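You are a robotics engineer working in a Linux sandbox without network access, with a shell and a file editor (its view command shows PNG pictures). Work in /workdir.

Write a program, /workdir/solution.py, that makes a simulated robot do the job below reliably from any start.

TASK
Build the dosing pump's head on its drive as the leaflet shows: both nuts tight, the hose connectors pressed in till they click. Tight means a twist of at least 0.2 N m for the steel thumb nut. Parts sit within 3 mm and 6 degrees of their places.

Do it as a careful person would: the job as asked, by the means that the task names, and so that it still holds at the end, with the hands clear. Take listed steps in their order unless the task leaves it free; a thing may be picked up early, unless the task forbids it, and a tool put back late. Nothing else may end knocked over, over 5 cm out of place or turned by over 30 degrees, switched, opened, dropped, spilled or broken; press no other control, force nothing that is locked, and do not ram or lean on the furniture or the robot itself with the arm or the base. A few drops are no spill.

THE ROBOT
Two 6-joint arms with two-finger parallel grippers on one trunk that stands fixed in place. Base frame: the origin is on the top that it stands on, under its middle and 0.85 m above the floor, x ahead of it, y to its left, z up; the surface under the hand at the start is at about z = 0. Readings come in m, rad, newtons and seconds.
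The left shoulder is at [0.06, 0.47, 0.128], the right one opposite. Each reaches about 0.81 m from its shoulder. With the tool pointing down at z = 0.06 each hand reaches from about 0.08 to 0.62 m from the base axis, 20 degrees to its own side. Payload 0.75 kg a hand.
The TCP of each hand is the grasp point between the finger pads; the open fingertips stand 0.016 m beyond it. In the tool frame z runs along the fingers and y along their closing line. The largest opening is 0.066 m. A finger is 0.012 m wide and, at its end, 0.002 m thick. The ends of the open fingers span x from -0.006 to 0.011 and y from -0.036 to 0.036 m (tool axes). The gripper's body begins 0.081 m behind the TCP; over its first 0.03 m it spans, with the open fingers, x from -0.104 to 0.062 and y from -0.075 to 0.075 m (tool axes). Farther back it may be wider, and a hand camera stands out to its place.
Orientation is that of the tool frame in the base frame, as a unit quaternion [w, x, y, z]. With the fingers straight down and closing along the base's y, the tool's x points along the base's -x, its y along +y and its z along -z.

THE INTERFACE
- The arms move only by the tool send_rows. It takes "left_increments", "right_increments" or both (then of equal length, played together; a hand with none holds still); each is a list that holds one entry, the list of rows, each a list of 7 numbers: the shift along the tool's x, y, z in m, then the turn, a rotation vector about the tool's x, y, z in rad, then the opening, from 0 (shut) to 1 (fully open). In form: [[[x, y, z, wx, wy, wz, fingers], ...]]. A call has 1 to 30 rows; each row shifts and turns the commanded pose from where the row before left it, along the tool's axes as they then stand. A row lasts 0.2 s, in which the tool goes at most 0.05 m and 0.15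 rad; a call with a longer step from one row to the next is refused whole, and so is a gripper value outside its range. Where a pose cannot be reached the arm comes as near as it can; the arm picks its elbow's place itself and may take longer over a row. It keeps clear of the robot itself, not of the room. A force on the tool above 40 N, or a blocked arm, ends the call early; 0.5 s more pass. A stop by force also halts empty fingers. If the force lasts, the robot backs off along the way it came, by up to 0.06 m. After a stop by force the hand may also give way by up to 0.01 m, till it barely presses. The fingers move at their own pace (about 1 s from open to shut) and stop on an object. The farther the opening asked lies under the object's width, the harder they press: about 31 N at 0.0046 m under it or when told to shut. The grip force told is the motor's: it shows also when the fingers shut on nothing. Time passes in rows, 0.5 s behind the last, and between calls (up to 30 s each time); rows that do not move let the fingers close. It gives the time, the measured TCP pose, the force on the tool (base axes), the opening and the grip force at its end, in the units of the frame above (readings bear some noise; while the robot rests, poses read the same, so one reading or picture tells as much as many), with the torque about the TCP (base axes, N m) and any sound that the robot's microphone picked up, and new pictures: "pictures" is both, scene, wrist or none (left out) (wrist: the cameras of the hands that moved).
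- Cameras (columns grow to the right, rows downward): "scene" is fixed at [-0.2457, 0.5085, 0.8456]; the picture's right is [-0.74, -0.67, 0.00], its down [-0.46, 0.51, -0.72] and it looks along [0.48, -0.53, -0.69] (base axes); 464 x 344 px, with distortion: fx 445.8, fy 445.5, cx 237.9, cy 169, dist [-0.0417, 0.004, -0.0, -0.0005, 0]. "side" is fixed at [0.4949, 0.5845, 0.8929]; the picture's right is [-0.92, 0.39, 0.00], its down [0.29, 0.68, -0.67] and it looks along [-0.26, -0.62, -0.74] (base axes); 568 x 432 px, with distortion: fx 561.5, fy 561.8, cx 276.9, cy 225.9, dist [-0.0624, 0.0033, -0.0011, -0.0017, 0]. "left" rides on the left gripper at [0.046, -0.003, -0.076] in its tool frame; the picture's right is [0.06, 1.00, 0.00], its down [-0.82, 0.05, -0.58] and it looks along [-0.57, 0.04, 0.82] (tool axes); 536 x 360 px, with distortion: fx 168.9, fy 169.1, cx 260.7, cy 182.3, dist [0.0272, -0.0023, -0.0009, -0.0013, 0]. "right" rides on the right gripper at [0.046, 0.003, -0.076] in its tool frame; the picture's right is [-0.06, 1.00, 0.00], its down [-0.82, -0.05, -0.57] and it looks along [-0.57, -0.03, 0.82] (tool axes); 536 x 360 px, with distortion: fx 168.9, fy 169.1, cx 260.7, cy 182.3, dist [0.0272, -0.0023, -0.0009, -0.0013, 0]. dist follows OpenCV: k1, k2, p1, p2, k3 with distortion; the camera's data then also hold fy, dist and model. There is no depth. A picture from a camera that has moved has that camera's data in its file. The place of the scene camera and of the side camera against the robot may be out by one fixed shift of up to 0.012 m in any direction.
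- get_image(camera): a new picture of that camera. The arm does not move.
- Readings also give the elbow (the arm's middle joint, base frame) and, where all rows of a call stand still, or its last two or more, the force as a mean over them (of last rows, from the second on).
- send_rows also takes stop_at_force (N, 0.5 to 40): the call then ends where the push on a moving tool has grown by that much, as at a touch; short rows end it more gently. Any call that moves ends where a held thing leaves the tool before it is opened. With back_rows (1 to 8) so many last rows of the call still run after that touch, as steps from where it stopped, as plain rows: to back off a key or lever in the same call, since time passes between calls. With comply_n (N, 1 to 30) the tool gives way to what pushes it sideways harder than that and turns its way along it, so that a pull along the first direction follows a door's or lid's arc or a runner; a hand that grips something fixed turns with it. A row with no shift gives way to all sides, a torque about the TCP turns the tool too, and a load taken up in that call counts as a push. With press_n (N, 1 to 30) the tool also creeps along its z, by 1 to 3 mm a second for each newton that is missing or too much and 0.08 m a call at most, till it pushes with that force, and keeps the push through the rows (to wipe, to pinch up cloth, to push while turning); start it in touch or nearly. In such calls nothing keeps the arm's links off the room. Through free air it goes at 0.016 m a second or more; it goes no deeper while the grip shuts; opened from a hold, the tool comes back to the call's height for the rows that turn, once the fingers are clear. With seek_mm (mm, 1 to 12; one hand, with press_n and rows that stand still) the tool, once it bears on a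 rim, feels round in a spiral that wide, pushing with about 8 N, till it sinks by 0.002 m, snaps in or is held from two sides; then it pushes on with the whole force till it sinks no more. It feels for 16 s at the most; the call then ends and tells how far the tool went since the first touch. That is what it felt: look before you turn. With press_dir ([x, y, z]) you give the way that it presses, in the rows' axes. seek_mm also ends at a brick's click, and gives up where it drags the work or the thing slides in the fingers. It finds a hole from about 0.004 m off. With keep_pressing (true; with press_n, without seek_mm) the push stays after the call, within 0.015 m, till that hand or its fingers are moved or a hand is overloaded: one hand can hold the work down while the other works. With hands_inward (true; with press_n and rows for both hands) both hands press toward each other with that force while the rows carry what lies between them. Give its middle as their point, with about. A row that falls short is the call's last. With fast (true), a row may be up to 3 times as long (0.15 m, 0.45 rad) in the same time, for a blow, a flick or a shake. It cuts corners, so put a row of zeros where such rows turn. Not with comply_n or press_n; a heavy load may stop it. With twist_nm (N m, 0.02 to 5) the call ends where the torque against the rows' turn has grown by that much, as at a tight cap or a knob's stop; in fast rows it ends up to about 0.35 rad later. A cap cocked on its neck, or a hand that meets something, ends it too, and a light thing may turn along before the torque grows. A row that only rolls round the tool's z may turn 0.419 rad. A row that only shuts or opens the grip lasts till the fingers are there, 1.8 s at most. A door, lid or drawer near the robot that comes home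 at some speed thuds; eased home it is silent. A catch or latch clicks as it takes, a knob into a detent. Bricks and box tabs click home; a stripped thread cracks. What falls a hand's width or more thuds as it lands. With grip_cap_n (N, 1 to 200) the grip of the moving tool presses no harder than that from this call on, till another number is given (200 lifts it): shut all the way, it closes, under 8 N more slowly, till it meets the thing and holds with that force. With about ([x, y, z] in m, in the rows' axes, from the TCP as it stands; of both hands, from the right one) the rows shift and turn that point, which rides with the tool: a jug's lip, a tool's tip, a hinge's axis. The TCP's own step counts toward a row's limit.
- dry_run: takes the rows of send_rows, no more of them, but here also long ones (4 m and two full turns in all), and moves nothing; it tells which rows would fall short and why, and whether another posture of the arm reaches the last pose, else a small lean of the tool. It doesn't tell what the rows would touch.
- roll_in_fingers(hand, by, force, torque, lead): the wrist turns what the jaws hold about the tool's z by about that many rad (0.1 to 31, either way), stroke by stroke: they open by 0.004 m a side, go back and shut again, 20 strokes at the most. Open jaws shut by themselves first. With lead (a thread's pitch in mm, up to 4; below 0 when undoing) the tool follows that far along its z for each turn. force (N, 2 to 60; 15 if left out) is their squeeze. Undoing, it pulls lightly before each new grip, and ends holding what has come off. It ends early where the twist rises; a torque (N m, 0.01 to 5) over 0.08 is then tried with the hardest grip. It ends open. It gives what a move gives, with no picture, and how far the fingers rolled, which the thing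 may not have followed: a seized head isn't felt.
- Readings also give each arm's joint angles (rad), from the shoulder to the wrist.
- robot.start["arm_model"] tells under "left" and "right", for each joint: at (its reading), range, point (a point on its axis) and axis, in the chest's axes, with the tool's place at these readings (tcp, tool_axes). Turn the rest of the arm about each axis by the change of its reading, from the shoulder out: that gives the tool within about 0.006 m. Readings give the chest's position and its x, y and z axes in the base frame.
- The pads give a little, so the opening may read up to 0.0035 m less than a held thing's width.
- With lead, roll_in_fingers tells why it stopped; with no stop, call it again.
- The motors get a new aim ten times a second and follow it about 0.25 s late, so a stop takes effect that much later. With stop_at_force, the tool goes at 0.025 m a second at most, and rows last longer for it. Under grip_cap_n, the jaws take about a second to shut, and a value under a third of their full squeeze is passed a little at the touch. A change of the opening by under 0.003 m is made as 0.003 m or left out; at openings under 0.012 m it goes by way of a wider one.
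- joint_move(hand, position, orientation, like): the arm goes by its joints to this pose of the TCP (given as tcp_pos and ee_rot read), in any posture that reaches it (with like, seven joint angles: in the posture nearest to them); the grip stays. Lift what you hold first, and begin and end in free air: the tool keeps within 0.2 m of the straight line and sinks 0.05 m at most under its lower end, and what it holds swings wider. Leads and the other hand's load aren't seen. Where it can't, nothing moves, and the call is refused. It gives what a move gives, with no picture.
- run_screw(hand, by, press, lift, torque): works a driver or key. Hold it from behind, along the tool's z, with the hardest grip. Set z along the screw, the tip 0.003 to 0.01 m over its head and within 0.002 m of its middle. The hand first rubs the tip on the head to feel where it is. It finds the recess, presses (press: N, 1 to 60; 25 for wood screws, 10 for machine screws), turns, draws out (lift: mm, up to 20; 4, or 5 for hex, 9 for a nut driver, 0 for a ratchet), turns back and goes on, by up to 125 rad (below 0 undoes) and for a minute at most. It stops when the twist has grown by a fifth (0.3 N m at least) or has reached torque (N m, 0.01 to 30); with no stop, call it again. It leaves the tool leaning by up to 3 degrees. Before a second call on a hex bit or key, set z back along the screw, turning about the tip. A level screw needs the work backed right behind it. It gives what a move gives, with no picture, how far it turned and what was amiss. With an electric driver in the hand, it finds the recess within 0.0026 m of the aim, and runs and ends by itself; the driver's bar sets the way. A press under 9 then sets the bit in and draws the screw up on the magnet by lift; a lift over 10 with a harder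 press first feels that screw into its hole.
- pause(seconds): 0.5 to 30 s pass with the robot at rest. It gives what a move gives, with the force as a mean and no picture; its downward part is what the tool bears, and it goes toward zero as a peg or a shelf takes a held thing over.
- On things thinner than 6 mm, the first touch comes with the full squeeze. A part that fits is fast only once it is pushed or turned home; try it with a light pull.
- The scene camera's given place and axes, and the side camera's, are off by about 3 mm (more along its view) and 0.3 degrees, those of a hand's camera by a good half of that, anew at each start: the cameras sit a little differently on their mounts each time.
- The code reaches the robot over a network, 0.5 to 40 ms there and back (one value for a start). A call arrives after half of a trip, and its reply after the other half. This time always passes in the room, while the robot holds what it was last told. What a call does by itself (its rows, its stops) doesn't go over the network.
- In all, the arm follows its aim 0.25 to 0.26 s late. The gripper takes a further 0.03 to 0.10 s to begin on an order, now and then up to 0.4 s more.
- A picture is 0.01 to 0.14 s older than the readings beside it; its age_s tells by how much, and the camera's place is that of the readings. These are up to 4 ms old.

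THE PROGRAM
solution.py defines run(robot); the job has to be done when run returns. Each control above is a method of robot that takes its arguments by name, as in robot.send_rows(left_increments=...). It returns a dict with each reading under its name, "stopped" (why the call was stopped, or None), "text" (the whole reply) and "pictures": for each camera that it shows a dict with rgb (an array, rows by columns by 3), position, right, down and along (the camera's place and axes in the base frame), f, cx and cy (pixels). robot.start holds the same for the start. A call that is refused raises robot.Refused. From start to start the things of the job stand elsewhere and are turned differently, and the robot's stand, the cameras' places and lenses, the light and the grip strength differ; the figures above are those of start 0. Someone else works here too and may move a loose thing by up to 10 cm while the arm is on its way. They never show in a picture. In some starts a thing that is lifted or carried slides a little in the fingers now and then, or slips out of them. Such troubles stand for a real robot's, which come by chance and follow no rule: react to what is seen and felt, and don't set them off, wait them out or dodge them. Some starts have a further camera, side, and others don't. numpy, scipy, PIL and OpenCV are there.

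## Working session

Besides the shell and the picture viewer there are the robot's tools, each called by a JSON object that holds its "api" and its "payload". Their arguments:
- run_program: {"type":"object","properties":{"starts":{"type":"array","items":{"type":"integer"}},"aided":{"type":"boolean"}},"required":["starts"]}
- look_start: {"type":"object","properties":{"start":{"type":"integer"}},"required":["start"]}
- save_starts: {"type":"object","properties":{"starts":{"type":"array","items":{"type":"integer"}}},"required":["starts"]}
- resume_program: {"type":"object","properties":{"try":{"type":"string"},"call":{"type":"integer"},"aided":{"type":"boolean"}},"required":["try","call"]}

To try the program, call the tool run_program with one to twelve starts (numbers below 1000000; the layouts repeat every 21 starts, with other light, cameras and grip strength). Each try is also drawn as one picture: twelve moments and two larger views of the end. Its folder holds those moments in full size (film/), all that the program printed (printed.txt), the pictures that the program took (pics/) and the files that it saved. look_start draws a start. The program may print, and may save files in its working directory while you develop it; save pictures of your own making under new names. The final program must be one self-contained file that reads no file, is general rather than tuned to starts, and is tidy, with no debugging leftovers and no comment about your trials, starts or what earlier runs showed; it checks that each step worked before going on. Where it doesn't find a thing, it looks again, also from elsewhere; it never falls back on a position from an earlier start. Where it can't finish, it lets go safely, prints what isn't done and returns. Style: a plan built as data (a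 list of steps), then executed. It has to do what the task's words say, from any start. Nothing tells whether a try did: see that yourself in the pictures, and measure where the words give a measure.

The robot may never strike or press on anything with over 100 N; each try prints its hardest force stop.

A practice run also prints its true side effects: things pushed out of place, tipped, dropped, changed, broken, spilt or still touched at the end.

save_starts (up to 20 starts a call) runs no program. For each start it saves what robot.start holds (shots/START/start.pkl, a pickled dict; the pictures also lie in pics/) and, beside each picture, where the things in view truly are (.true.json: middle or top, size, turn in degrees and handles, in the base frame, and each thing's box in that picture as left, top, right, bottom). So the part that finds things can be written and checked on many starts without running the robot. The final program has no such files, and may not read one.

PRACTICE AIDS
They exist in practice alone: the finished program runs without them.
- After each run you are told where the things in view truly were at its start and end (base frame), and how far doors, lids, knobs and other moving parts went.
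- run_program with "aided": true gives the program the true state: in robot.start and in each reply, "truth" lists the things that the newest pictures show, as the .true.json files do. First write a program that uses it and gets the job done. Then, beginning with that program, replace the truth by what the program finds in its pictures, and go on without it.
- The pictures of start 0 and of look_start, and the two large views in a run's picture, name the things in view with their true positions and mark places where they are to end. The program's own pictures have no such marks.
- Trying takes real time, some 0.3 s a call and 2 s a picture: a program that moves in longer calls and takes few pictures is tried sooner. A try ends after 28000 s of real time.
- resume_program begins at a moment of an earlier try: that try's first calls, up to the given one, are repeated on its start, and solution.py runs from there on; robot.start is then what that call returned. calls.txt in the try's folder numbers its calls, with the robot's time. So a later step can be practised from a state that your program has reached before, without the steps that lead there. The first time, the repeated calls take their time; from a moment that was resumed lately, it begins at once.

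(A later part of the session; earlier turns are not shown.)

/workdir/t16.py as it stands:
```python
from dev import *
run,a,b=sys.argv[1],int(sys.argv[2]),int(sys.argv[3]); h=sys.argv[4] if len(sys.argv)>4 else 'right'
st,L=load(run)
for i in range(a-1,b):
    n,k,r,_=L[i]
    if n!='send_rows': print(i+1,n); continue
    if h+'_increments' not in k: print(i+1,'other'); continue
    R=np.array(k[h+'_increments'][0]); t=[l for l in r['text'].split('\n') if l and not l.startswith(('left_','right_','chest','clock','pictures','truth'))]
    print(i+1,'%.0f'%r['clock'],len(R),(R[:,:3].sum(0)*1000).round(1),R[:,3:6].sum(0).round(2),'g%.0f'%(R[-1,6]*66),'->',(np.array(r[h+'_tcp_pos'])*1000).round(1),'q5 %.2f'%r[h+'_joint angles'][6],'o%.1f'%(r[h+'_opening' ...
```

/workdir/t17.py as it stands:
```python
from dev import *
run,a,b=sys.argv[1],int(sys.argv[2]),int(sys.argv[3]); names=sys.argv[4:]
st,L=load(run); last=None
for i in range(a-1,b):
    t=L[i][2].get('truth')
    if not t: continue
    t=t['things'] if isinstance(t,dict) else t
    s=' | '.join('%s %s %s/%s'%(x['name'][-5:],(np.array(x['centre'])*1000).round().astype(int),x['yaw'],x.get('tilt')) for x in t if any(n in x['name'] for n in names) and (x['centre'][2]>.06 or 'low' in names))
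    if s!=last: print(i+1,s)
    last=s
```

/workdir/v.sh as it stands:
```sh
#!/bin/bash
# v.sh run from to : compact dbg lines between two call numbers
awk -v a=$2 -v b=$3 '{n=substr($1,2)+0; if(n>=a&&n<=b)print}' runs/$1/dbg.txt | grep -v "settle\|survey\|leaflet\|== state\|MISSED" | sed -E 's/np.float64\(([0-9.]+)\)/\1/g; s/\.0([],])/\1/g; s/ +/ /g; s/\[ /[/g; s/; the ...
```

{"api": "run_program", "payload": {"starts": [84,85,87,90,91,94,97,98,83,82,75,95], "aided": true}}

```text
start 84: the program ran to its end; ended at 801 s after 1478 calls; force stops 0; side effects: none; picture: runs/032_start84/film.png
truly, at the start (base frame, m): pump drive middle [0.323, -0.087, 0.067], turned -90.0 degrees; pump rotor middle [0.369, -0.229, 0.025], turned -45.0 degrees; pump roller middle [0.301, 0.029, 0.017], turned -4.0 degrees; pump roller middle [0.385, 0.016, 0.017], turned -99.0 degrees; pump roller middle [0.487, -0.305, 0.009], turned 10.0 degrees; pump roller middle [0.488, -0.27, 0.009], turned -25.0 degrees; rotor disc middle [0.391, -0.339, 0.013], turned 145.0 degrees; tube cassette middle [0.355, 0.113, 0.038], turned -90.0 degrees; pump cover middle [0.177, 0.149, 0.021], turned 30.0 degrees; steel thumb nut middle [0.199, 0.011, 0.016], turned -22.0 degrees; hose connector middle [0.274, -0.198, 0.015], turned -74.0 degrees; steel thumb nut middle [0.282, -0.273, 0.016], turned -180.0 degrees; hose connector middle [0.265, -0.463, 0.007], turned 175.0 degrees; water bottle cap middle [0.52, 0.49, 0.164], turned -85.0 degrees; small beaker middle [0.39, 0.495, 0.034], turned -120.0 degrees; lab beaker middle [0.38, 0.39, 0.048], turned -70.0 degrees
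truly, at the end (base frame, m): pump drive middle [0.323, -0.09, 0.067], turned -91.0 degrees; pump rotor middle [0.328, -0.09, 0.088], turned -94.0 degrees; pump roller middle [0.348, -0.092, 0.089], turned -80.0 degrees; pump roller middle [0.329, -0.07, 0.089], turned -111.0 degrees; pump roller middle [0.327, -0.111, 0.089], turned -43.0 degrees; pump roller middle [0.307, -0.089, 0.089], turned -114.0 degrees; rotor disc middle [0.328, -0.09, 0.102], turned 175.0 degrees; tube cassette middle [0.32, -0.09, 0.1], turned -92.0 degrees; pump cover middle [0.328, -0.091, 0.122], turned 88.0 degrees; steel thumb nut middle [0.327, -0.139, 0.123], turned -42.0 degrees; hose connector middle [0.275, -0.135, 0.117], turned 16.0 degrees; steel thumb nut middle [0.329, -0.041, 0.123], turned 157.0 degrees; hose connector middle [0.277, -0.043, 0.117], turned 37.0 degrees; tube stopper middle [0.221, 0.457, 0.107], turned -93.0 degrees; tube stopper middle [0.222, 0.481, 0.107], turned -90.0 degrees; tube stopper middle [0.222, 0.507, 0.107], turned -90.0 degrees
sim 801 real 1941 in calls 1573 pictures 214 cpu 139

start 85: the program ran to its end; ended at 1139 s after 2209 calls; force stops 0; side effects: none; picture: runs/032_start85/film.png
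truly, at the start (base frame, m): pump drive middle [0.31, -0.068, 0.067], turned -92.0 degrees; pump rotor middle [0.378, -0.191, 0.025], turned -92.0 degrees; pump roller middle [0.451, -0.18, 0.009], turned -69.0 degrees; pump roller middle [0.455, -0.044, 0.009], turned -171.0 degrees; pump roller middle [0.395, -0.34, 0.017], turned -158.0 degrees; pump roller middle [0.467, -0.37, 0.009], turned 36.0 degrees; rotor disc middle [0.468, -0.305, 0.005], turned -4.0 degrees; tube cassette middle [0.348, 0.131, 0.038], turned -92.0 degrees; pump cover middle [0.178, 0.083, 0.021], turned 16.0 degrees; steel thumb nut middle [0.174, 0.0, 0.016], turned 125.0 degrees; hose connector middle [0.363, -0.402, 0.007], turned -153.0 degrees; steel thumb nut middle [0.286, -0.373, 0.016], turned -1.0 degrees; hose connector middle [0.245, -0.423, 0.007], turned 67.0 degrees; water bottle cap middle [0.52, 0.49, 0.164], turned -85.0 degrees; small beaker middle [0.39, 0.495, 0.034], turned -120.0 degrees; lab beaker middle [0.38, 0.39, 0.048], turned -70.0 degrees
truly, at the end (base frame, m): pump drive middle [0.309, -0.069, 0.067], turned -92.0 degrees; pump rotor middle [0.315, -0.069, 0.088], turned -93.0 degrees; pump roller middle [0.294, -0.068, 0.089], turned -123.0 degrees; pump roller middle [0.315, -0.048, 0.089], turned 145.0 degrees; pump roller middle [0.335, -0.07, 0.089], turned -170.0 degrees; pump roller middle [0.314, -0.089, 0.089], turned 54.0 degrees; rotor disc middle [0.315, -0.069, 0.102], turned -3.0 degrees; tube cassette middle [0.307, -0.069, 0.1], turned -92.0 degrees; pump cover middle [0.315, -0.069, 0.122], turned 88.0 degrees; steel thumb nut middle [0.313, -0.118, 0.123], turned 111.0 degrees; hose connector middle [0.261, -0.114, 0.117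], turned 33.0 degrees; steel thumb nut middle [0.316, -0.02, 0.123], turned -23.0 degrees; hose connector middle [0.2, -0.281, 0.022], turned 98.0 degrees; tube stopper middle [0.221, 0.457, 0.107], turned -94.0 degrees; tube stopper middle [0.222, 0.482, 0.107], turned -90.0 degrees; tube stopper middle [0.223, 0.509, 0.107], turned -89.0 degrees
680 setback: the right arm was stopped (stopped in row 4 (right hand): the held thing left the tool; the commanded pose is now the measured one)
869 setback: the connector is not where it was
967 setback: the connector has shifted in the fingers so that the hand has no room
1066 setback: the connector is not where it was
1106 setback: no connector was found that a hand can bring to its seat
1106 given up: no connector was found that a hand can bring to its seat
1106 not done: connector 2 pressed in
sim 1139 real 3080 in calls 2260 pictures 322 cpu 540

start 87: the program ran to its end; ended at 879 s after 1414 calls; force stops 0; side effects: none; picture: runs/032_start87/film.png
truly, at the start (base frame, m): pump drive middle [0.325, -0.09, 0.067], turned -90.0 degrees; pump rotor middle [0.442, -0.171, 0.024], turned -1.0 degrees; pump roller middle [0.464, -0.303, 0.009], turned -64.0 degrees; pump roller middle [0.365, 0.011, 0.017], turned -68.0 degrees; pump roller middle [0.467, -0.261, 0.009], turned 99.0 degrees; pump roller middle [0.317, -0.205, 0.017], turned 108.0 degrees; rotor disc middle [0.377, -0.356, 0.013], turned 76.0 degrees; tube cassette middle [0.4, 0.13, 0.038], turned -91.0 degrees; pump cover middle [0.17, 0.094, 0.02], turned 34.0 degrees; steel thumb nut middle [0.161, -0.12, 0.008], turned 160.0 degrees; hose connector middle [0.269, 0.017, 0.015], turned 113.0 degrees; steel thumb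 nut middle [0.305, -0.423, 0.013], turned -173.0 degrees; hose connector middle [0.231, -0.227, 0.015], turned -30.0 degrees; water bottle cap middle [0.52, 0.49, 0.164], turned -85.0 degrees; small beaker middle [0.39, 0.495, 0.034], turned -120.0 degrees; lab beaker middle [0.38, 0.39, 0.048], turned -70.0 degrees
truly, at the end (base frame, m): pump drive middle [0.327, -0.097, 0.067], turned -95.0 degrees; pump rotor middle [0.332, -0.097, 0.088], turned -4.0 degrees; pump roller middle [0.33, -0.117, 0.089], turned -75.0 degrees; pump roller middle [0.333, -0.077, 0.089], turned -72.0 degrees; pump roller middle [0.311, -0.095, 0.089], turned 31.0 degrees; pump roller middle [0.352, -0.099, 0.089], turned -155.0 degrees; rotor disc middle [0.332, -0.097, 0.102], turned 86.0 degrees; tube cassette middle [0.324, -0.097, 0.1], turned -95.0 degrees; pump cover middle [0.331, -0.098, 0.122], turned 85.0 degrees; steel thumb nut middle [0.328, -0.146, 0.123], turned 16.0 degrees; hose connector middle [0.284, -0.047, 0.117], turned 105.0 degrees; steel thumb nut middle [0.336, -0.048, 0.123], turned -43.0 degrees; hose connector middle [0.276, -0.139, 0.117], turned 15.0 degrees; tube stopper middle [0.221, 0.457, 0.107], turned -94.0 degrees; tube stopper middle [0.222, 0.481, 0.107], turned -90.0 degrees; tube stopper middle [0.222, 0.507, 0.107], turned -90.0 degrees
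sim 879 real 2162 in calls 1753 pictures 258 cpu 172

start 90: the program ran to its end; ended at 974 s after 2477 calls; force stops 0; side effects: none; picture: runs/032_start90/film.png
truly, at the start (base frame, m): pump drive middle [0.325, -0.09, 0.067], turned -90.0 degrees; pump rotor middle [0.414, -0.231, 0.025], turned 24.0 degrees; pump roller middle [0.459, -0.012, 0.009], turned 14.0 degrees; pump roller middle [0.422, -0.019, 0.017], turned -46.0 degrees; pump roller middle [0.313, -0.375, 0.017], turned -173.0 degrees; pump roller middle [0.389, -0.311, 0.017], turned 30.0 degrees; rotor disc middle [0.426, -0.378, 0.013], turned 59.0 degrees; tube cassette middle [0.373, 0.188, 0.038], turned -104.0 degrees; pump cover middle [0.174, 0.059, 0.02], turned 103.0 degrees; steel thumb nut middle [0.227, -0.236, 0.016], turned 46.0 degrees; hose connector middle [0.218, -0.162, 0.015], turned -112.0 degrees; steel thumb nut middle [0.048, -0.228, 0.008], turned -136.0 degrees; hose connector middle [0.237, -0.418, 0.007], turned -76.0 degrees; water bottle cap middle [0.52, 0.49, 0.164], turned -85.0 degrees; small beaker middle [0.39, 0.495, 0.034], turned -120.0 degrees; lab beaker middle [0.38, 0.39, 0.048], turned -70.0 degrees
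truly, at the end (base frame, m): pump drive middle [0.325, -0.091, 0.067], turned -91.0 degrees; pump rotor middle [0.33, -0.091, 0.088], turned 0.0 degrees; pump roller middle [0.33, -0.112, 0.089], turned -12.0 degrees; pump roller middle [0.309, -0.091, 0.089], turned -66.0 degrees; pump roller middle [0.33, -0.071, 0.089], turned -170.0 degrees; pump roller middle [0.35, -0.092, 0.089], turned 22.0 degrees; rotor disc middle [0.33, -0.091, 0.102], turned 90.0 degrees; tube cassette middle [0.322, -0.091, 0.1], turned -91.0 degrees; pump cover middle [0.33, -0.091, 0.122], turned 89.0 degrees; steel thumb nut middle [0.329, -0.14, 0.123], turned -34.0 degrees; hose connector middle [0.277, -0.137, 0.117], turned 126.0 degrees; steel thumb nut middle [0.33, -0.042, 0.123], turned 143.0 degrees; hose connector middle [0.278, -0.045, 0.117], turned 129.0 degrees; water bottle cap middle [0.52, 0.49, 0.164], turned -85.0 degrees; glass test tube middle [0.247, 0.428, 0.055], turned -90.0 degrees; lab beaker middle [0.38, 0.39, 0.048], turned -70.0 degrees
678 setback: the connector has shifted in the fingers so that the hand has no room
sim 974 real 2629 in calls 2104 pictures 271 cpu 256

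start 91: the program ran to its end; ended at 884 s after 828 calls; force stops 0; side effects: pump nut0 on the floor; picture: runs/032_start91/film.png
truly, at the start (base frame, m): pump drive middle [0.325, -0.09, 0.067], turned -90.0 degrees; pump rotor middle [0.386, -0.246, 0.025], turned -1.0 degrees; pump roller middle [0.476, -0.337, 0.009], turned -118.0 degrees; pump roller middle [0.359, 0.015, 0.017], turned -149.0 degrees; pump roller middle [0.474, -0.275, 0.009], turned -141.0 degrees; pump roller middle [0.306, -0.277, 0.017], turned 102.0 degrees; rotor disc middle [0.404, -0.33, 0.013], turned -3.0 degrees; tube cassette middle [0.377, 0.154, 0.038], turned 153.0 degrees; pump cover middle [0.201, 0.197, 0.021], turned -59.0 degrees; steel thumb nut middle [0.212, -0.202, 0.016], turned 86.0 degrees; hose connector middle [0.202, -0.068, 0.015], turned 106.0 degrees; steel thumb nut middle [0.191, -0.464, 0.008], turned -32.0 degrees; hose connector middle [0.352, -0.382, 0.015], turned -64.0 degrees; water bottle cap middle [0.52, 0.49, 0.164], turned -85.0 degrees; small beaker middle [0.39, 0.495, 0.034], turned -120.0 degrees; lab beaker middle [0.38, 0.39, 0.048], turned -70.0 degrees
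truly, at the end (base frame, m): pump drive middle [0.325, -0.091, 0.067], turned -91.0 degrees; pump rotor middle [0.33, -0.091, 0.088], turned -3.0 degrees; pump roller middle [0.329, -0.112, 0.089], turned -116.0 degrees; pump roller middle [0.331, -0.071, 0.089], turned -147.0 degrees; pump roller middle [0.309, -0.09, 0.089], turned -123.0 degrees; pump roller middle [0.351, -0.093, 0.089], turned 84.0 degrees; rotor disc middle [0.33, -0.091, 0.102], turned -3.0 degrees; tube cassette middle [0.322, -0.091, 0.1], turned -90.0 degrees; pump cover middle [0.33, -0.091, 0.122], turned 90.0 degrees; steel thumb nut middle [-0.395, -0.262, -0.837], turned -172.0 degrees; hose connector middle [0.202, -0.068, 0.015], turned 106.0 degrees; steel thumb nut middle [0.33, -0.14, 0.123], turned -111.0 degrees; hose connector middle [0.352, -0.382, 0.015], turned -64.0 degrees; tube stopper middle [0.221, 0.457, 0.107], turned -93.0 degrees; tube stopper middle [0.222, 0.481, 0.107], turned -90.0 degrees; tube stopper middle [0.222, 0.507, 0.107], turned -90.0 degrees
319 setback: the right arm was stopped (stopped in row 4 (right hand): the held thing left the tool; the commanded pose is now the measured one)
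401 setback: the right arm was stopped (stopped in row 6 (right hand): the held thing left the tool; the commanded pose is now the measured one)
508 setback: the right arm was stopped (stopped in row 4 (right hand): the held thing left the tool; the commanded pose is now the measured one)
750 setback: no nut was found that a hand can bring to its seat
875 setback: the fingers did not close on the nut
880 given up: the fingers did not close on the nut
880 not done: nut 2 on its stud
880 not done: nut 2 tight
880 not done: connector 1 pressed in
880 not done: connector 2 pressed in
sim 884 real 2134 in calls 1344 pictures 245 cpu 476

start 94: the program ran to its end; ended at 793 s after 1941 calls; force stops 0; side effects: none; picture: runs/032_start94/film.png
truly, at the start (base frame, m): pump drive middle [0.325, -0.09, 0.067], turned -90.0 degrees; pump rotor middle [0.38, -0.235, 0.025], turned -90.0 degrees; pump roller middle [0.456, -0.226, 0.009], turned -100.0 degrees; pump roller middle [0.316, -0.207, 0.017], turned -64.0 degrees; pump roller middle [0.467, -0.275, 0.009], turned 178.0 degrees; pump roller middle [0.468, -0.319, 0.009], turned 139.0 degrees; rotor disc middle [0.401, -0.341, 0.013], turned 164.0 degrees; tube cassette middle [0.298, 0.169, 0.038], turned -135.0 degrees; pump cover middle [0.178, -0.066, 0.02], turned 58.0 degrees; steel thumb nut middle [0.233, -0.299, 0.016], turned 113.0 degrees; hose connector middle [0.238, -0.468, 0.007], turned -126.0 degrees; steel thumb nut middle [0.315, -0.467, 0.008], turned -173.0 degrees; hose connector middle [0.164, -0.323, 0.007], turned -113.0 degrees; water bottle cap middle [0.52, 0.49, 0.164], turned -85.0 degrees; small beaker middle [0.39, 0.495, 0.034], turned -120.0 degrees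; lab beaker middle [0.38, 0.39, 0.048], turned -70.0 degrees
truly, at the end (base frame, m): pump drive middle [0.325, -0.091, 0.067], turned -91.0 degrees; pump rotor middle [0.33, -0.091, 0.088], turned -92.0 degrees; pump roller middle [0.33, -0.071, 0.089], turned -12.0 degrees; pump roller middle [0.309, -0.091, 0.089], turned -139.0 degrees; pump roller middle [0.35, -0.092, 0.089], turned 177.0 degrees; pump roller middle [0.329, -0.112, 0.089], turned -159.0 degrees; rotor disc middle [0.33, -0.091, 0.102], turned 178.0 degrees; tube cassette middle [0.322, -0.091, 0.1], turned -91.0 degrees; pump cover middle [0.33, -0.092, 0.122], turned 89.0 degrees; steel thumb nut middle [0.331, -0.043, 0.123], turned 78.0 degrees; hose connector middle [0.279, -0.044, 0.117], turned 129.0 degrees; steel thumb nut middle [0.329, -0.141, 0.123], turned 107.0 degrees; hose connector middle [0.278, -0.136, 0.117], turned 18.0 degrees; tube stopper middle [0.22, 0.457, 0.107], turned -96.0 degrees; tube stopper middle [0.222, 0.482, 0.107], turned -90.0 degrees; tube stopper middle [0.222, 0.508, 0.107], turned -90.0 degrees
sim 793 real 2170 in calls 1782 pictures 245 cpu 158

start 97: the program ran to its end; ended at 946 s after 1882 calls; force stops 0; side effects: none; picture: runs/032_start97/film.png
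truly, at the start (base frame, m): pump drive middle [0.325, -0.09, 0.067], turned -90.0 degrees; pump rotor middle [0.413, -0.237, 0.025], turned -17.0 degrees; pump roller middle [0.294, -0.316, 0.017], turned 52.0 degrees; pump roller middle [0.461, -0.004, 0.009], turned 102.0 degrees; pump roller middle [0.47, -0.32, 0.009], turned 143.0 degrees; pump roller middle [0.429, -0.144, 0.017], turned -127.0 degrees; rotor disc middle [0.391, -0.371, 0.013], turned 60.0 degrees; tube cassette middle [0.393, 0.092, 0.038], turned -89.0 degrees; pump cover middle [0.191, 0.037, 0.021], turned -4.0 degrees; steel thumb nut middle [0.267, -0.383, 0.016], turned -103.0 degrees; hose connector middle [0.285, -0.264, 0.015], turned -11.0 degrees; steel thumb nut middle [0.257, -0.441, 0.008], turned -150.0 degrees; hose connector middle [0.17, -0.171, 0.007], turned -79.0 degrees; water bottle cap middle [0.52, 0.49, 0.164], turned -85.0 degrees; small beaker middle [0.39, 0.495, 0.034], turned -120.0 degrees; lab beaker middle [0.38, 0.39, 0.048], turned -70.0 degrees
truly, at the end (base frame, m): pump drive middle [0.326, -0.092, 0.067], turned -91.0 degrees; pump rotor middle [0.331, -0.092, 0.088], turned 1.0 degrees; pump roller middle [0.331, -0.072, 0.089], turned 62.0 degrees; pump roller middle [0.331, -0.112, 0.089], turned 110.0 degrees; pump roller middle [0.31, -0.092, 0.089], turned 123.0 degrees; rotor disc middle [0.331, -0.092, 0.102], turned 91.0 degrees; tube cassette middle [0.323, -0.092, 0.1], turned -91.0 degrees; pump cover middle [0.331, -0.092, 0.122], turned -91.0 degrees; steel thumb nut middle [0.332, -0.043, 0.123], turned -126.0 degrees; hose connector middle [0.278, -0.137, 0.117], turned 18.0 degrees; steel thumb nut middle [0.33, -0.141,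 0.123], turned 179.0 degrees; hose connector middle [0.28, -0.045, 0.117], turned 127.0 degrees; tube stopper middle [0.221, 0.457, 0.107], turned -94.0 degrees; tube stopper middle [0.222, 0.481, 0.107], turned -90.0 degrees; tube stopper middle [0.222, 0.507, 0.107], turned -90.0 degrees; water bottle cap middle [0.52, 0.49, 0.164], turned -85.0 degrees
803 setback: the right arm was stopped (out of reach)
sim 946 real 2420 in calls 1977 pictures 306 cpu 212

start 98: the program ran to its end; ended at 1285 s after 3232 calls; force stops 0; side effects: none; picture: runs/032_start98/film.png
truly, at the start (base frame, m): pump drive middle [0.331, -0.087, 0.067], turned -90.0 degrees; pump rotor middle [0.388, -0.232, 0.025], turned -90.0 degrees; pump roller middle [0.388, 0.02, 0.017], turned 10.0 degrees; pump roller middle [0.431, -0.017, 0.017], turned 40.0 degrees; pump roller middle [0.304, -0.252, 0.017], turned -160.0 degrees; pump roller middle [0.453, -0.216, 0.007], turned 89.0 degrees; rotor disc middle [0.458, -0.324, 0.01], turned 124.0 degrees; tube cassette middle [0.365, 0.148, 0.038], turned 50.0 degrees; pump cover middle [0.224, 0.162, 0.021], turned 94.0 degrees; steel thumb nut middle [0.299, -0.412, 0.013], turned -176.0 degrees; hose connector middle [0.232, -0.439, 0.007], turned -64.0 degrees; steel thumb nut middle [0.323, -0.462, 0.008], turned -5.0 degrees; hose connector middle [0.208, -0.308, 0.015], turned -139.0 degrees; water bottle cap middle [0.52, 0.49, 0.164], turned -85.0 degrees; small beaker middle [0.39, 0.495, 0.034], turned -120.0 degrees; lab beaker middle [0.38, 0.39, 0.048], turned -70.0 degrees
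truly, at the end (base frame, m): pump drive middle [0.331, -0.088, 0.067], turned -90.0 degrees; pump rotor middle [0.336, -0.088, 0.088], turned -86.0 degrees; pump roller middle [0.334, -0.068, 0.089], turned 9.0 degrees; pump roller middle [0.315, -0.09, 0.089], turned 32.0 degrees; pump roller middle [0.356, -0.087, 0.089], turned -169.0 degrees; pump roller middle [0.338, -0.109, 0.089], turned 111.0 degrees; rotor disc middle [0.336, -0.088, 0.102], turned -176.0 degrees; tube cassette middle [0.328, -0.089, 0.1], turned -91.0 degrees; pump cover middle [0.336, -0.088, 0.122], turned 90.0 degrees; steel thumb nut middle [0.336, -0.039, 0.123], turned -97.0 degrees; hose connector middle [0.284, -0.043, 0.117], turned 142.0 degrees; steel thumb nut middle [0.336, -0.137, 0.123], turned -38.0 degrees; hose connector middle [0.284, -0.134, 0.117], turned 146.0 degrees; tube stopper middle [0.222, 0.482, 0.107], turned -90.0 degrees; water bottle cap middle [0.52, 0.49, 0.164], turned -85.0 degrees; glass test tube middle [0.247, 0.428, 0.055], turned -90.0 degrees
34 setback: no rotor was found that a hand can bring to its seat
967 setback: the connector has shifted in the fingers so that the hand has no room
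sim 1285 real 3281 in calls 2685 pictures 388 cpu 367

start 83: the program ran to its end; ended at 904 s after 1926 calls; force stops 0; side effects: none; picture: runs/032_start83/film.png
truly, at the start (base frame, m): pump drive middle [0.325, -0.09, 0.067], turned -90.0 degrees; pump rotor middle [0.38, -0.235, 0.025], turned -90.0 degrees; pump roller middle [0.307, -0.215, 0.017], turned -90.0 degrees; pump roller middle [0.453, 0.007, 0.009], turned 17.0 degrees; pump roller middle [0.326, -0.346, 0.017], turned -46.0 degrees; pump roller middle [0.482, -0.304, 0.009], turned 27.0 degrees; rotor disc middle [0.385, -0.343, 0.013], turned 11.0 degrees; tube cassette middle [0.369, 0.153, 0.038], turned 6.0 degrees; pump cover middle [0.217, 0.148, 0.021], turned -133.0 degrees; steel thumb nut middle [0.202, -0.442, 0.008], turned -36.0 degrees; hose connector middle [0.197, -0.059, 0.015], turned -160.0 degrees; steel thumb nut middle [0.195, -0.313, 0.016], turned -61.0 degrees; hose connector middle [0.246, -0.231, 0.015], turned -56.0 degrees; water bottle cap middle [0.52, 0.49, 0.164], turned -85.0 degrees; small beaker middle [0.39, 0.495, 0.034], turned -120.0 degrees; lab beaker middle [0.38, 0.39, 0.048], turned -70.0 degrees
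truly, at the end (base frame, m): pump drive middle [0.324, -0.092, 0.067], turned -91.0 degrees; pump rotor middle [0.329, -0.092, 0.088], turned -88.0 degrees; pump roller middle [0.308, -0.093, 0.089], turned 159.0 degrees; pump roller middle [0.329, -0.072, 0.089], turned -65.0 degrees; pump roller middle [0.349, -0.092, 0.089], turned -48.0 degrees; pump roller middle [0.33, -0.113, 0.089], turned 26.0 degrees; rotor disc middle [0.329, -0.092, 0.102], turned 2.0 degrees; tube cassette middle [0.321, -0.093, 0.1], turned -91.0 degrees; pump cover middle [0.329, -0.093, 0.122], turned 90.0 degrees; steel thumb nut middle [0.328, -0.141, 0.123], turned -35.0 degrees; hose connector middle [0.277, -0.046, 0.117], turned -52.0 degrees; steel thumb nut middle [0.33, -0.043, 0.123], turned -80.0 degrees; hose connector middle [0.276, -0.138, 0.117], turned 37.0 degrees; glass test tube middle [0.247, 0.428, 0.055], turned -90.0 degrees; sample tube middle [0.222, 0.455, 0.055], turned -94.0 degrees; sample tube middle [0.222, 0.429, 0.055], turned -90.0 degrees
740 setback: the connector has shifted in the fingers so that the hand has no room
sim 904 real 2451 in calls 1969 pictures 259 cpu 243

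start 82: the program ran to its end; ended at 772 s after 1222 calls; force stops 0; side effects: none; picture: runs/032_start82/film.png
truly, at the start (base frame, m): pump drive middle [0.314, -0.094, 0.067], turned -90.0 degrees; pump rotor middle [0.368, -0.24, 0.025], turned -90.0 degrees; pump roller middle [0.475, -0.267, 0.009], turned -134.0 degrees; pump roller middle [0.47, -0.368, 0.009], turned -159.0 degrees; pump roller middle [0.471, -0.109, 0.009], turned -173.0 degrees; pump roller middle [0.307, -0.226, 0.017], turned -92.0 degrees; rotor disc middle [0.346, -0.32, 0.013], turned 7.0 degrees; tube cassette middle [0.356, 0.083, 0.038], turned -60.0 degrees; pump cover middle [0.168, 0.145, 0.02], turned -94.0 degrees; steel thumb nut middle [0.223, 0.044, 0.016], turned 177.0 degrees; hose connector middle [0.185, -0.154, 0.015], turned -168.0 degrees; steel thumb nut middle [0.271, -0.472, 0.008], turned -172.0 degrees; hose connector middle [0.267, -0.348, 0.015], turned -114.0 degrees; water bottle cap middle [0.52, 0.49, 0.164], turned -85.0 degrees; small beaker middle [0.39, 0.495, 0.034], turned -120.0 degrees; lab beaker middle [0.38, 0.39, 0.048], turned -70.0 degrees
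truly, at the end (base frame, m): pump drive middle [0.315, -0.098, 0.067], turned -92.0 degrees; pump rotor middle [0.32, -0.098, 0.088], turned -90.0 degrees; pump roller middle [0.32, -0.077, 0.089], turned -131.0 degrees; pump roller middle [0.299, -0.097, 0.089], turned -173.0 degrees; pump roller middle [0.32, -0.118, 0.089], turned -158.0 degrees; pump roller middle [0.34, -0.098, 0.089], turned -24.0 degrees; rotor disc middle [0.32, -0.098, 0.102], turned 0.0 degrees; tube cassette middle [0.312, -0.098, 0.1], turned -92.0 degrees; pump cover middle [0.319, -0.098, 0.122], turned 87.0 degrees; steel thumb nut middle [0.318, -0.147, 0.123], turned 139.0 degrees; hose connector middle [0.27, -0.05, 0.117], turned 37.0 degrees; steel thumb nut middle [0.322, -0.049, 0.123], turned 153.0 degrees; hose connector middle [0.266, -0.142, 0.117], turned -54.0 degrees; tube stopper middle [0.219, 0.458, 0.107], turned -98.0 degrees; water bottle cap middle [0.52, 0.49, 0.164], turned -85.0 degrees; sample tube middle [0.222, 0.429, 0.055], turned -90.0 degrees
sim 772 real 1876 in calls 1549 pictures 250 cpu 116

start 75: the program ran to its end; ended at 785 s after 1892 calls; force stops 0; side effects: none; picture: runs/032_start75/film.png
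truly, at the start (base frame, m): pump drive middle [0.31, -0.058, 0.067], turned -92.0 degrees; pump rotor middle [0.38, -0.199, 0.025], turned -169.0 degrees; pump roller middle [0.458, -0.117, 0.009], turned -28.0 degrees; pump roller middle [0.467, -0.359, 0.009], turned 155.0 degrees; pump roller middle [0.459, -0.18, 0.009], turned 10.0 degrees; pump roller middle [0.303, -0.319, 0.017], turned -71.0 degrees; rotor disc middle [0.383, -0.31, 0.013], turned 101.0 degrees; tube cassette middle [0.389, 0.12, 0.038], turned -115.0 degrees; pump cover middle [0.187, 0.157, 0.021], turned -154.0 degrees; steel thumb nut middle [0.178, 0.031, 0.016], turned 124.0 degrees; hose connector middle [0.181, -0.38, 0.008], turned -129.0 degrees; steel thumb nut middle [0.319, -0.431, 0.008], turned 126.0 degrees; hose connector middle [0.208, -0.234, 0.015], turned -36.0 degrees; water bottle cap middle [0.52, 0.49, 0.164], turned -85.0 degrees; small beaker middle [0.39, 0.495, 0.034], turned -120.0 degrees; lab beaker middle [0.38, 0.39, 0.048], turned -70.0 degrees
truly, at the end (base frame, m): pump drive middle [0.311, -0.063, 0.067], turned -95.0 degrees; pump rotor middle [0.315, -0.064, 0.088], turned 175.0 degrees; pump roller middle [0.295, -0.062, 0.089], turned -86.0 degrees; pump roller middle [0.314, -0.084, 0.089], turned 179.0 degrees; pump roller middle [0.317, -0.044, 0.089], turned 14.0 degrees; pump roller middle [0.336, -0.066, 0.089], turned -116.0 degrees; rotor disc middle [0.316, -0.064, 0.102], turned 85.0 degrees; tube cassette middle [0.308, -0.063, 0.1], turned -96.0 degrees; pump cover middle [0.315, -0.064, 0.122], turned -95.0 degrees; steel thumb nut middle [0.311, -0.113, 0.123], turned 116.0 degrees; hose connector middle [0.268, -0.013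, 0.117], turned 52.0 degrees; steel thumb nut middle [0.32, -0.015, 0.123], turned 87.0 degrees; hose connector middle [0.259, -0.105, 0.117], turned 31.0 degrees; tube stopper middle [0.22, 0.457, 0.107], turned -95.0 degrees; tube stopper middle [0.222, 0.482, 0.107], turned -90.0 degrees; tube stopper middle [0.222, 0.508, 0.107], turned -90.0 degrees
sim 785 real 2137 in calls 1748 pictures 246 cpu 157

start 95: the program ran to its end; ended at 780 s after 1593 calls; force stops 0; side effects: none; picture: runs/032_start95/film.png
truly, at the start (base frame, m): pump drive middle [0.317, -0.078, 0.067], turned -91.0 degrees; pump rotor middle [0.342, -0.289, 0.025], turned -86.0 degrees; pump roller middle [0.343, -0.366, 0.017], turned -26.0 degrees; pump roller middle [0.417, 0.023, 0.017], turned 121.0 degrees; pump roller middle [0.419, -0.27, 0.017], turned 9.0 degrees; pump roller middle [0.367, -0.187, 0.017], turned 150.0 degrees; rotor disc middle [0.426, -0.352, 0.011], turned -34.0 degrees; tube cassette middle [0.353, 0.121, 0.038], turned -91.0 degrees; pump cover middle [0.192, 0.121, 0.021], turned 168.0 degrees; steel thumb nut middle [0.191, 0.041, 0.016], turned 95.0 degrees; hose connector middle [0.254, -0.44, 0.007], turned 51.0 degrees; steel thumb nut middle [0.211, -0.383, 0.016], turned 13.0 degrees; hose connector middle [0.187, -0.302, 0.015], turned -140.0 degrees; water bottle cap middle [0.52, 0.49, 0.164], turned -85.0 degrees; small beaker middle [0.39, 0.495, 0.034], turned -120.0 degrees; lab beaker middle [0.38, 0.39, 0.048], turned -70.0 degrees
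truly, at the end (base frame, m): pump drive middle [0.316, -0.079, 0.067], turned -91.0 degrees; pump rotor middle [0.321, -0.08, 0.088], turned -92.0 degrees; pump roller middle [0.322, -0.059, 0.089], turned 28.0 degrees; pump roller middle [0.301, -0.079, 0.089], turned 83.0 degrees; pump roller middle [0.342, -0.08, 0.089], turned 18.0 degrees; rotor disc middle [0.321, -0.08, 0.102], turned -91.0 degrees; tube cassette middle [0.313, -0.079, 0.1], turned -91.0 degrees; pump cover middle [0.321, -0.079, 0.122], turned 88.0 degrees; steel thumb nut middle [0.32, -0.128, 0.123], turned 111.0 degrees; hose connector middle [0.268, -0.124, 0.117], turned -61.0 degrees; steel thumb nut middle [0.322, -0.03, 0.123], turned -37.0 degrees; hose connector middle [0.27, -0.032, 0.117], turned 5.0 degrees; water bottle cap middle [0.52, 0.49, 0.164], turned -85.0 degrees; glass test tube middle [0.247, 0.428, 0.055], turned -90.0 degrees; lab beaker middle [0.38, 0.39, 0.048], turned -70.0 degrees; blank tube middle [0.222, 0.377, 0.055], turned -90.0 degrees
sim 780 real 1994 in calls 1635 pictures 219 cpu 131
```

```bash
cd /workdir; grep -n "route nut\|setback\|!!" runs/032_start91/dbg.txt | grep -v "torque grew" | sed -E 's/np.float64\(([0-9.]+)\)/\1/g; s/ +/ /g' | cut -c1-190; grep -h "room" runs/032_start*/dbg.txt | grep -v setback | awk '{print $NF}' | sort -n | tr '\n' ' '
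```

```text
196:[328 302] == route nut 1 on its stud [-118.1 -112.2 16.3] [('right', 2.9, [0.0, -49.0, 129.0], 7)] dry 64
201:[337 319] !! stopped in row 4 (right hand): the held thing left the tool; the commanded pose is now the measured one
202:[337 319] ** setback: the right arm was stopped (stopped in row 4 (right hand): the held thing left the tool; the commanded pose is now the measured one)
215:[392 356] == route nut 1 on its stud [-117.3 -113.8 16. ] [('right', 2.5, [0.0, -49.0, 129.0], 0)] dry 86
221:[400 401] !! heard: thud | stopped in row 6 (right hand): the held thing left the tool; the commanded pose is now the measured one
222:[400 401] ** setback: the right arm was stopped (stopped in row 6 (right hand): the held thing left the tool; the commanded pose is now the measured one)
223:[402 404] !! heard: thud, thud, thud
243:[453 438] == route nut 1 on its stud [-138.4 -374.8 8.2] [('right', 7.1, [-70.0, -135.0, 16.0], 45), ('right', 2.7, [0.0, -49.0, 129.0], 0)] dry 105
262:[489 496] == route nut 1 on its stud [ -68.3 -134.6 16. ] [('right', 2.7, [0.0, -49.0, 129.0], 0)] dry 119
269:[497 508] !! stopped in row 4 (right hand): the held thing left the tool; the commanded pose is now the measured one
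270:[497 508] ** setback: the right arm was stopped (stopped in row 4 (right hand): the held thing left the tool; the commanded pose is now the measured one)
290:[534 545] == route nut 1 on its stud [ -67.5 -134.8 16.1] [('right', 3.0, [0.0, -49.0, 129.0], 0)] dry 122
384:[674 750] ** setback: no nut was found that a hand can bring to its seat
404:[729 788] == route nut 2 on its stud [-135.9 1.4 20.6] [('right', 8.0, [-10.0, -135.0, 21.0], 5), ('right', 6.8, [50.0, -135.0, 16.0], 45), ('right', 2.5, [1.0, 48.0, 129.0], 0)] dry 143
406:[761 829] == route nut 2 on its stud [-135.9 1.4 20.7] [('right', 10.3, [-70.0, -135.0, 21.0], 0), ('right', 7.3, [50.0, -135.0, 16.0], 48), ('right', 2.5, [1.0, 48.0, 129.0], 0)] dry 17
408:[783 843] == route nut 2 on its stud [-134.9 3. 20.7] [('right', 6.2, [-10.0, -135.0, 21.0], 5), ('right', 6.8, [50.0, -135.0, 16.0], 45), ('right', 2.5, [1.0, 48.0, 129.0], 0)] dry 193
410:[813 856] == route nut 2 on its stud [-133.3 3.8 20.6] [('right', 11.7, [-70.0, -135.0, 21.0], 0), ('right', 7.3, [50.0, -135.0, 16.0], 48), ('right', 2.5, [1.0, 48.0, 129.0], 0)] dry 22
421:[824 875] ** setback: the fingers did not close on the nut
-7.59 -4.95 -3.07 -3.05 -2.9 -2.89 -2.88 -2.8 -2.75 -2.52 -2.51 -2.51 -2.4 -2.33 -2.33 -2.25 -2.19 -2.0 -1.86 -1.84 -1.84 -1.83 -1.74 -1.74 -1.71 -1.66 -1.61 -1.59 -1.4 -1.38 -1.35 -1.35 -1.35 -1.33 -1.32 -1.32 -1.22 -1.22 -1.21 -1.16 -1.11 -1.09 -1.05 -1.0 -0.72 -0.52 -0.52 -0.49 -0.48 -0.29 
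```

```bash
cd /workdir && ./v.sh 032_start91 328 337 170; ./v.sh 032_start91 392 402 170;  python3 t16.py 032_start91 393 404 | grep -v "get_image\|dry_run" | sed -E 's/ +/ /g; s/\[ /[/g; s/right joints.*//' | cut -c1-200; python3 t17.py 032_start91 392 410 nut low; python3 t16.py 032_start91 335 340 | grep -v "get_image\|dry_run" | sed -E 's/ +/ /g; s/\[ /[/g; s/right joints.*//' | cut -c1-200
```

```text
[328 302] == route nut 1 on its stud [-118.1 -112.2 16.3] [('right', 2.9, [0, -49, 129], 7)] dry 64
[333 314] refit 0.39 0.80/56 0.43/63 0.51/73 [0.7 1.4 0.1] [0. -0.1 0. ]
[335 316] refit 0.88 0.86/57 [-0.5 -0.5 -0. ] [0.1 -0.1 0. ]
[335 316] grip miss [0.8 0.4 -0.6] 3.5 TRUE-est [-0.2 -0.8 -0.3] tilt 0/0
[336 317] gripped 24.5 33.1
[337 319] !! stopped in row 4 (right hand): the held thing left the tool
[337 319] ** setback: the right arm was stopped (stopped in row 4 (right hand): the held thing left the tool
[392 356] == route nut 1 on its stud [-117.3 -113.8 16. ] [('right', 2.5, [0, -49, 129], 0)] dry 86
[394 394] refit 0.68 0.85/55 0.55/62 0.58/71 [-0.2 0.4 -0. ] [0. 0. -0.]
[396 396] refit 0.54 0.86/54 [-0.5 0.5 0.1] [-0. 0. -0.]
[396 396] grip miss [0. -0.6 0.2] 3.4 TRUE-est [1. -1.1 0. ] tilt 0/0
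[397 397] gripped 24.1 33.5
[399 398] load 0.74 fit 0.84/38 [-0.3 0. -0.1] [-0.1 0.2 0. ] at [-118.5 -113.1 46.7] TRUE-est [0.5 -0.9 0.3] tilt 0/1
[400 401] !! heard: thud | stopped in row 6 (right hand): the held thing left the tool
[400 401] ** setback: the right arm was stopped (stopped in row 6 (right hand): the held thing left the tool
[402 404] !! heard: thud, thud, thud
393 394 11 [-58.8 -59.3 119.9] [0.17 -0.4 -1. ] g34 -> [214.8 -206.5 62.4] q5 -0.21 o34.7 F [3.6, 7.3, -1.3] T [-0.16, 0.15, -0.04] 
395 396 5 [0.9 1.5 36.9] [-0.01 0.01 0.02] g34 -> [213.2 -206.6 30.5] q5 -0.21 o34.7 F [1.1, 0.4, 3.4] T [-0.21, 0.04, 0.03] 
397 397 1 [0. 0. 0.] [0. 0. 0.] g0 -> [213.1 -206.8 30.1] q5 -0.21 o24.1 F [-0.5, -0.5, 3.4] T [0.19, -0.1, -0.02] 
398 398 4 [-4.9 0.7 -39.1] [0. -0.02 -0.01] g0 -> [212. -206.8 60.8] q5 -0.20 o24.1 F [-0.5, 0.3, -6.9] T [0.15, -0.13, 0.01] 
400 401 9 [-97.7 -88.7 -88.9] [-0. 0.01 -0.02] g0 -> [292.8 -163.2 165.7] q5 -0.33 o0.0 F [3.1, 3.7, 2.6] T [-0.16, 0.12, -0.01] 
401 402 1 [-1.4 -0.1 -8. ] [0.01 -0.02 -0. ] g10 -> [293.3 -163.1 166. ] q5 -0.33 o9.9 F [1.3, 2.2, -3.5] T [0.14, -0.02, 0.02] 
402 404 5 [-1.1 1.5 -46.5] [0. -0.02 -0.01] g10 -> [292.3 -162.5 212.4] q5 -0.33 o9.9 F [0.1, 1.0, -5.4] T [0.21, -0.05, -0.03] 
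403 407 12 [151.3 -237.5 -61.7] [0. 0.03 1.31] g10 -> [322.4 -436.2 270.8] q5 0.17 o9.9 F [6.6, 0.7, 4.4] T [-0.02, 0.07, 0.03] 
404 other
392 b nut [ 213 -204   16] 90.0/0 | b nut [ 191 -464    8] -32.0/0
397 b nut [ 212 -204   16] 90.0/0 | b nut [ 191 -464    8] -32.0/0
398 b nut [ 212 -204   47] 90.0/0 | b nut [ 191 -464    8] -32.0/0
400 b nut [  38 -203   13] 5.0/90 | b nut [ 191 -464    8] -32.0/0
401 b nut [-181 -216 -837] 5.0/90 | b nut [ 191 -464    8] -32.0/0
402 b nut [-350 -256 -837] 8.0/90 | b nut [ 191 -464    8] -32.0/0
403 b nut [-395 -262 -837] -172.0/90 | b nut [ 191 -464    8] -32.0/0
336 317 1 [0. 0. 0.] [0. 0. 0.] g0 -> [214. -205.9 28.9] q5 0.38 o24.5 F [-1.9, 0.2, 2.7] T [0.18, -0.12, 0.0] 
337 319 4 [-8.5 4.2 -38.1] [-0.02 -0.02 -0. ] g0 -> [213.3 -206.2 58.5] q5 0.37 o0.0 F [-1.1, -0.9, 0.0] T [0.11, -0.15, 0.04] 
338 320 1 [-4.1 1.5 -5.2] [-0.01 -0.02 0. ] g10 -> [213.9 -205.5 59.3] q5 0.37 o9.9 F [-1.2, -1.2, -3.8] T [0.02, -0.09, 0.04] 
339 322 5 [-6.7 3.6 -45.4] [-0.01 -0.01 -0. ] g10 -> [214.7 -202.4 103.3] q5 0.36 o9.9 F [-0.3, 0.0, -5.7] T [0.16, -0.18, 0.05] 
340 325 10 [-31.1 -270.1 -173.9] [0.05 0.1 0.76] g10 -> [323. -436.9 272.6] q5 0.18 o9.9 F [0.6, -0.2, -5.1] T [-0.07, -0.2, 0.0] 
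```

```bash
cd /workdir && ./v.sh 032_start85 0 99999 190 | awk '/route connector 1/{f=1} f' | grep -v " load \|refit\|press \|on seat" | head -90
```

```text
[936 624] == route connector 1 pressed in [-58.9 -356.8 6.9] [('right', 7.8, [-95, -235, 28], 48), ('right', 4, [-52, -47, 117], 0)] dry 393
[942 657] grip miss [0.9 0.3 1.1] 3.5 TRUE-est [2.5 1. 0.1] tilt 91/89
[944 658] grip miss [0.8 -0.4 0.4] -1.5 TRUE-est [2.5 0.8 0.3] tilt 91/89
[945 659] gripped 12.0 32.8
[957 670] slid 0.50 [0. 0.1 0.2] -2 TRUE-est [0.8 0.1 0.1] tilt 24/3
[957 670] tap (0, 0) sunk 6.47 off [-3.7 3.9] [-1.8, 3.3, 4.9]
[967 676] tap (0, 0) sunk 2.74 off [-1.1 1. ] [-1.4, -2.9, 16.9]
[971 679] slid 0.54 [-1.3 -0. -1. ] 1 TRUE-est [0.1 0.3 -1.3] tilt 38/1
[972 680] !! stopped in row 4 (right hand): the held thing left the tool
[972 680] ** setback: the right arm was stopped (stopped in row 4 (right hand): the held thing left the tool
[1008 719] drive 0.84 0.97 0.99 0.87 1.0 0.78/975 [0.1 -1.1] -0.15
[1008 719] drive 0.83 0.97 0.99 0.87 1.0 0.79/971 [-0. -1.1] -0.17
[1008 719] found 0.0 connector 0.87@[58, -332, 7]/90 0.60@[-108, -216, 15]/90
[1008 719] found 70.0 connector
[1008 719] found 79.8 connector
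[1008 719] found 105.6 connector
[1008 719] found 109.0 connector
[1008 719] found 115.0 connector
[1008 719] found 20.0 connector 0.54@[-111, -216, 27]/90
[1008 719] TILT hose connector [-107.5 -217.7 22. ] 135 90.0
[1180 719] == route connector 1 pressed in [58. -331.8 6.8] [('right', 5.2, [-10, -135, 15], 8), ('right', 7.7, [-95, -279, 28], 45), ('right', 4.2, [-52, -47, 117], 0)] dry 570
[1185 771] grip miss [0.4 0.1 0.8] 3.6 TRUE-est [1.3 0.1 0.4] tilt 91/90
[1186 772] gripped 12.4 32.2
[1193 782] room -1.74
[1195 783] room -1.05
[1275 788] == route connector 1 pressed in [-9.9 -135.7 14.8] [('right', 7.8, [-95, -279, 28], 45), ('right', 4.2, [-52, -47, 117], 0)] dry 646
[1282 803] grip miss [0.4 -0.3 0.1] 2.3 TRUE-est [-0.2 -1.5 0.1] tilt 91/92
[1283 804] gripped 12.4 33.1
[1293 814] tap (0, 0) sunk 7.03 off [-0.2 -1.1] [1.3, 0.3, 2.8]
[1359 817] == route connector 1 pressed in [-96. -280. 28.4] [('right', 4.2, [-52, -47, 117], 0)] dry 711
[1364 825] grip miss [1.1 -0. 1.4] 3.7 TRUE-est [1.5 -0.4 -0.4] tilt 0/0
[1366 826] grip miss [-0.8 0.4 -1.1] 1.0 TRUE-est [1.5 -0.3 -0.3] tilt 0/0
[1368 827] grip miss [-0.2 0. 0.2] -4.3 TRUE-est [1.7 -0.3 -0.3] tilt 0/0
[1369 828] gripped 12.4 33.0
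[1380 836] tap (0, 0) sunk 4.36 off [-0.6 -0.3] [1.7, 2.8, 12.2]
[1387 843] !! heard: snap
[1391 846] ** done: connector 1 pressed in
[1619 846] == route connector 2 pressed in [-108.4 -216.5 14.8] [('right', 4.5, [-10, -135, 15], 8), ('right', 7.8, [-95, -235, 28], 45), ('right', 4, [-52, 45, 117], 0)] dry 941
[1624 869] found 0.0 connector
[1624 869] ** setback: the connector is not where it was
[1659 909] drive 0.94 0.99 0.93 1.0 0.99 0.77/790 [-0.1 -1.1] -0.14
[1659 909] drive 0.95 0.99 0.92 1.0 0.99 0.78/801 [-0.1 -1.1] -0.16
[1659 909] found 0.0 connector 0.53@[-108, -221, 15]/90
[1659 909] found 70.0 connector
[1659 909] found 79.8 connector
[1659 909] found 105.6 connector
[1659 909] found 109.0 connector
[1659 909] found 115.0 connector
[1659 909] found 20.0 connector 0.60@[-111, -215, 27]/90
[1659 909] TILT hose connector [-108.5 -217.7 22. ] 134 90.05
[1890 909] == route connector 2 pressed in [-110.5 -215.2 26.7] [('right', 4.7, [-10, -135, 15], 15), ('right', 7.9, [-95, -235, 28], 45), ('right', 4, [-52, 45, 117], 0)] dry 1176
[1895 959] grip miss [-0.3 -0.4 0.2] 3.4 TRUE-est [0.9 -2.5 -4.7] tilt 134/90
[1896 960] gripped 12.4 33.3
[1898 961] slid 0.72 [0. 0.3 -1.4] -11 TRUE-est [1.3 -2.1 -4.7] tilt 133/101
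[1901 967] room -7.59
[1901 967] ** setback: the connector has shifted in the fingers so that the hand has no room
[1941 1013] drive 0.98 0.99 0.87 0.91 1.0 0.81/858 [-0.3 -1.1] -0.22
[1941 1013] drive 0.99 0.98 0.86 0.91 1.0 0.81/859 [-0.2 -1.2] -0.2
[1941 1013] found 0.0 connector 0.46@[-108, -215, 15]/90
[1941 1013] found 70.0 connector
[1941 1013] found 79.8 connector
[1941 1013] found 105.6 connector
[1941 1013] found 109.0 connector
[1941 1013] found 115.0 connector
[1941 1013] found 20.0 connector
[1941 1013] TILT hose connector [-107.5 -216.7 22. ] 133 89.98
[2170 1013] == route connector 2 pressed in [-107.6 -215.4 14.8] [('right', 6.7, [-10, -135, 15], 8), ('right', 7.9, [-95, -235, 28], 45), ('right', 4, [-52, 45, 117], 0)] dry 1408
[2173 1066] found 0.0 connector
[2173 1066] ** setback: the connector is not where it was
[2208 1106] drive 0.83 0.97 0.84 0.99 1.0 0.77/1016 [-0.2 -1.1] -0.13
[2208 1106] drive 0.85 0.97 0.85 0.99 1.0 0.77/1020 [-0.1 -1. ] -0.11
[2208 1106] found 0.0 connector
[2208 1106] found 70.0 connector
[2208 1106] found 79.8 connector
[2208 1106] found 105.6 connector
[2208 1106] found 109.0 connector
[2208 1106] found 115.0 connector
[2208 1106] found 20.0 connector
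[2208 1106] ** setback: no connector was found that a hand can bring to its seat
[2208 1106] ** given up: no connector was found that a hand can bring to its seat
[2208 1106] ** not done: connector 2 pressed in
```

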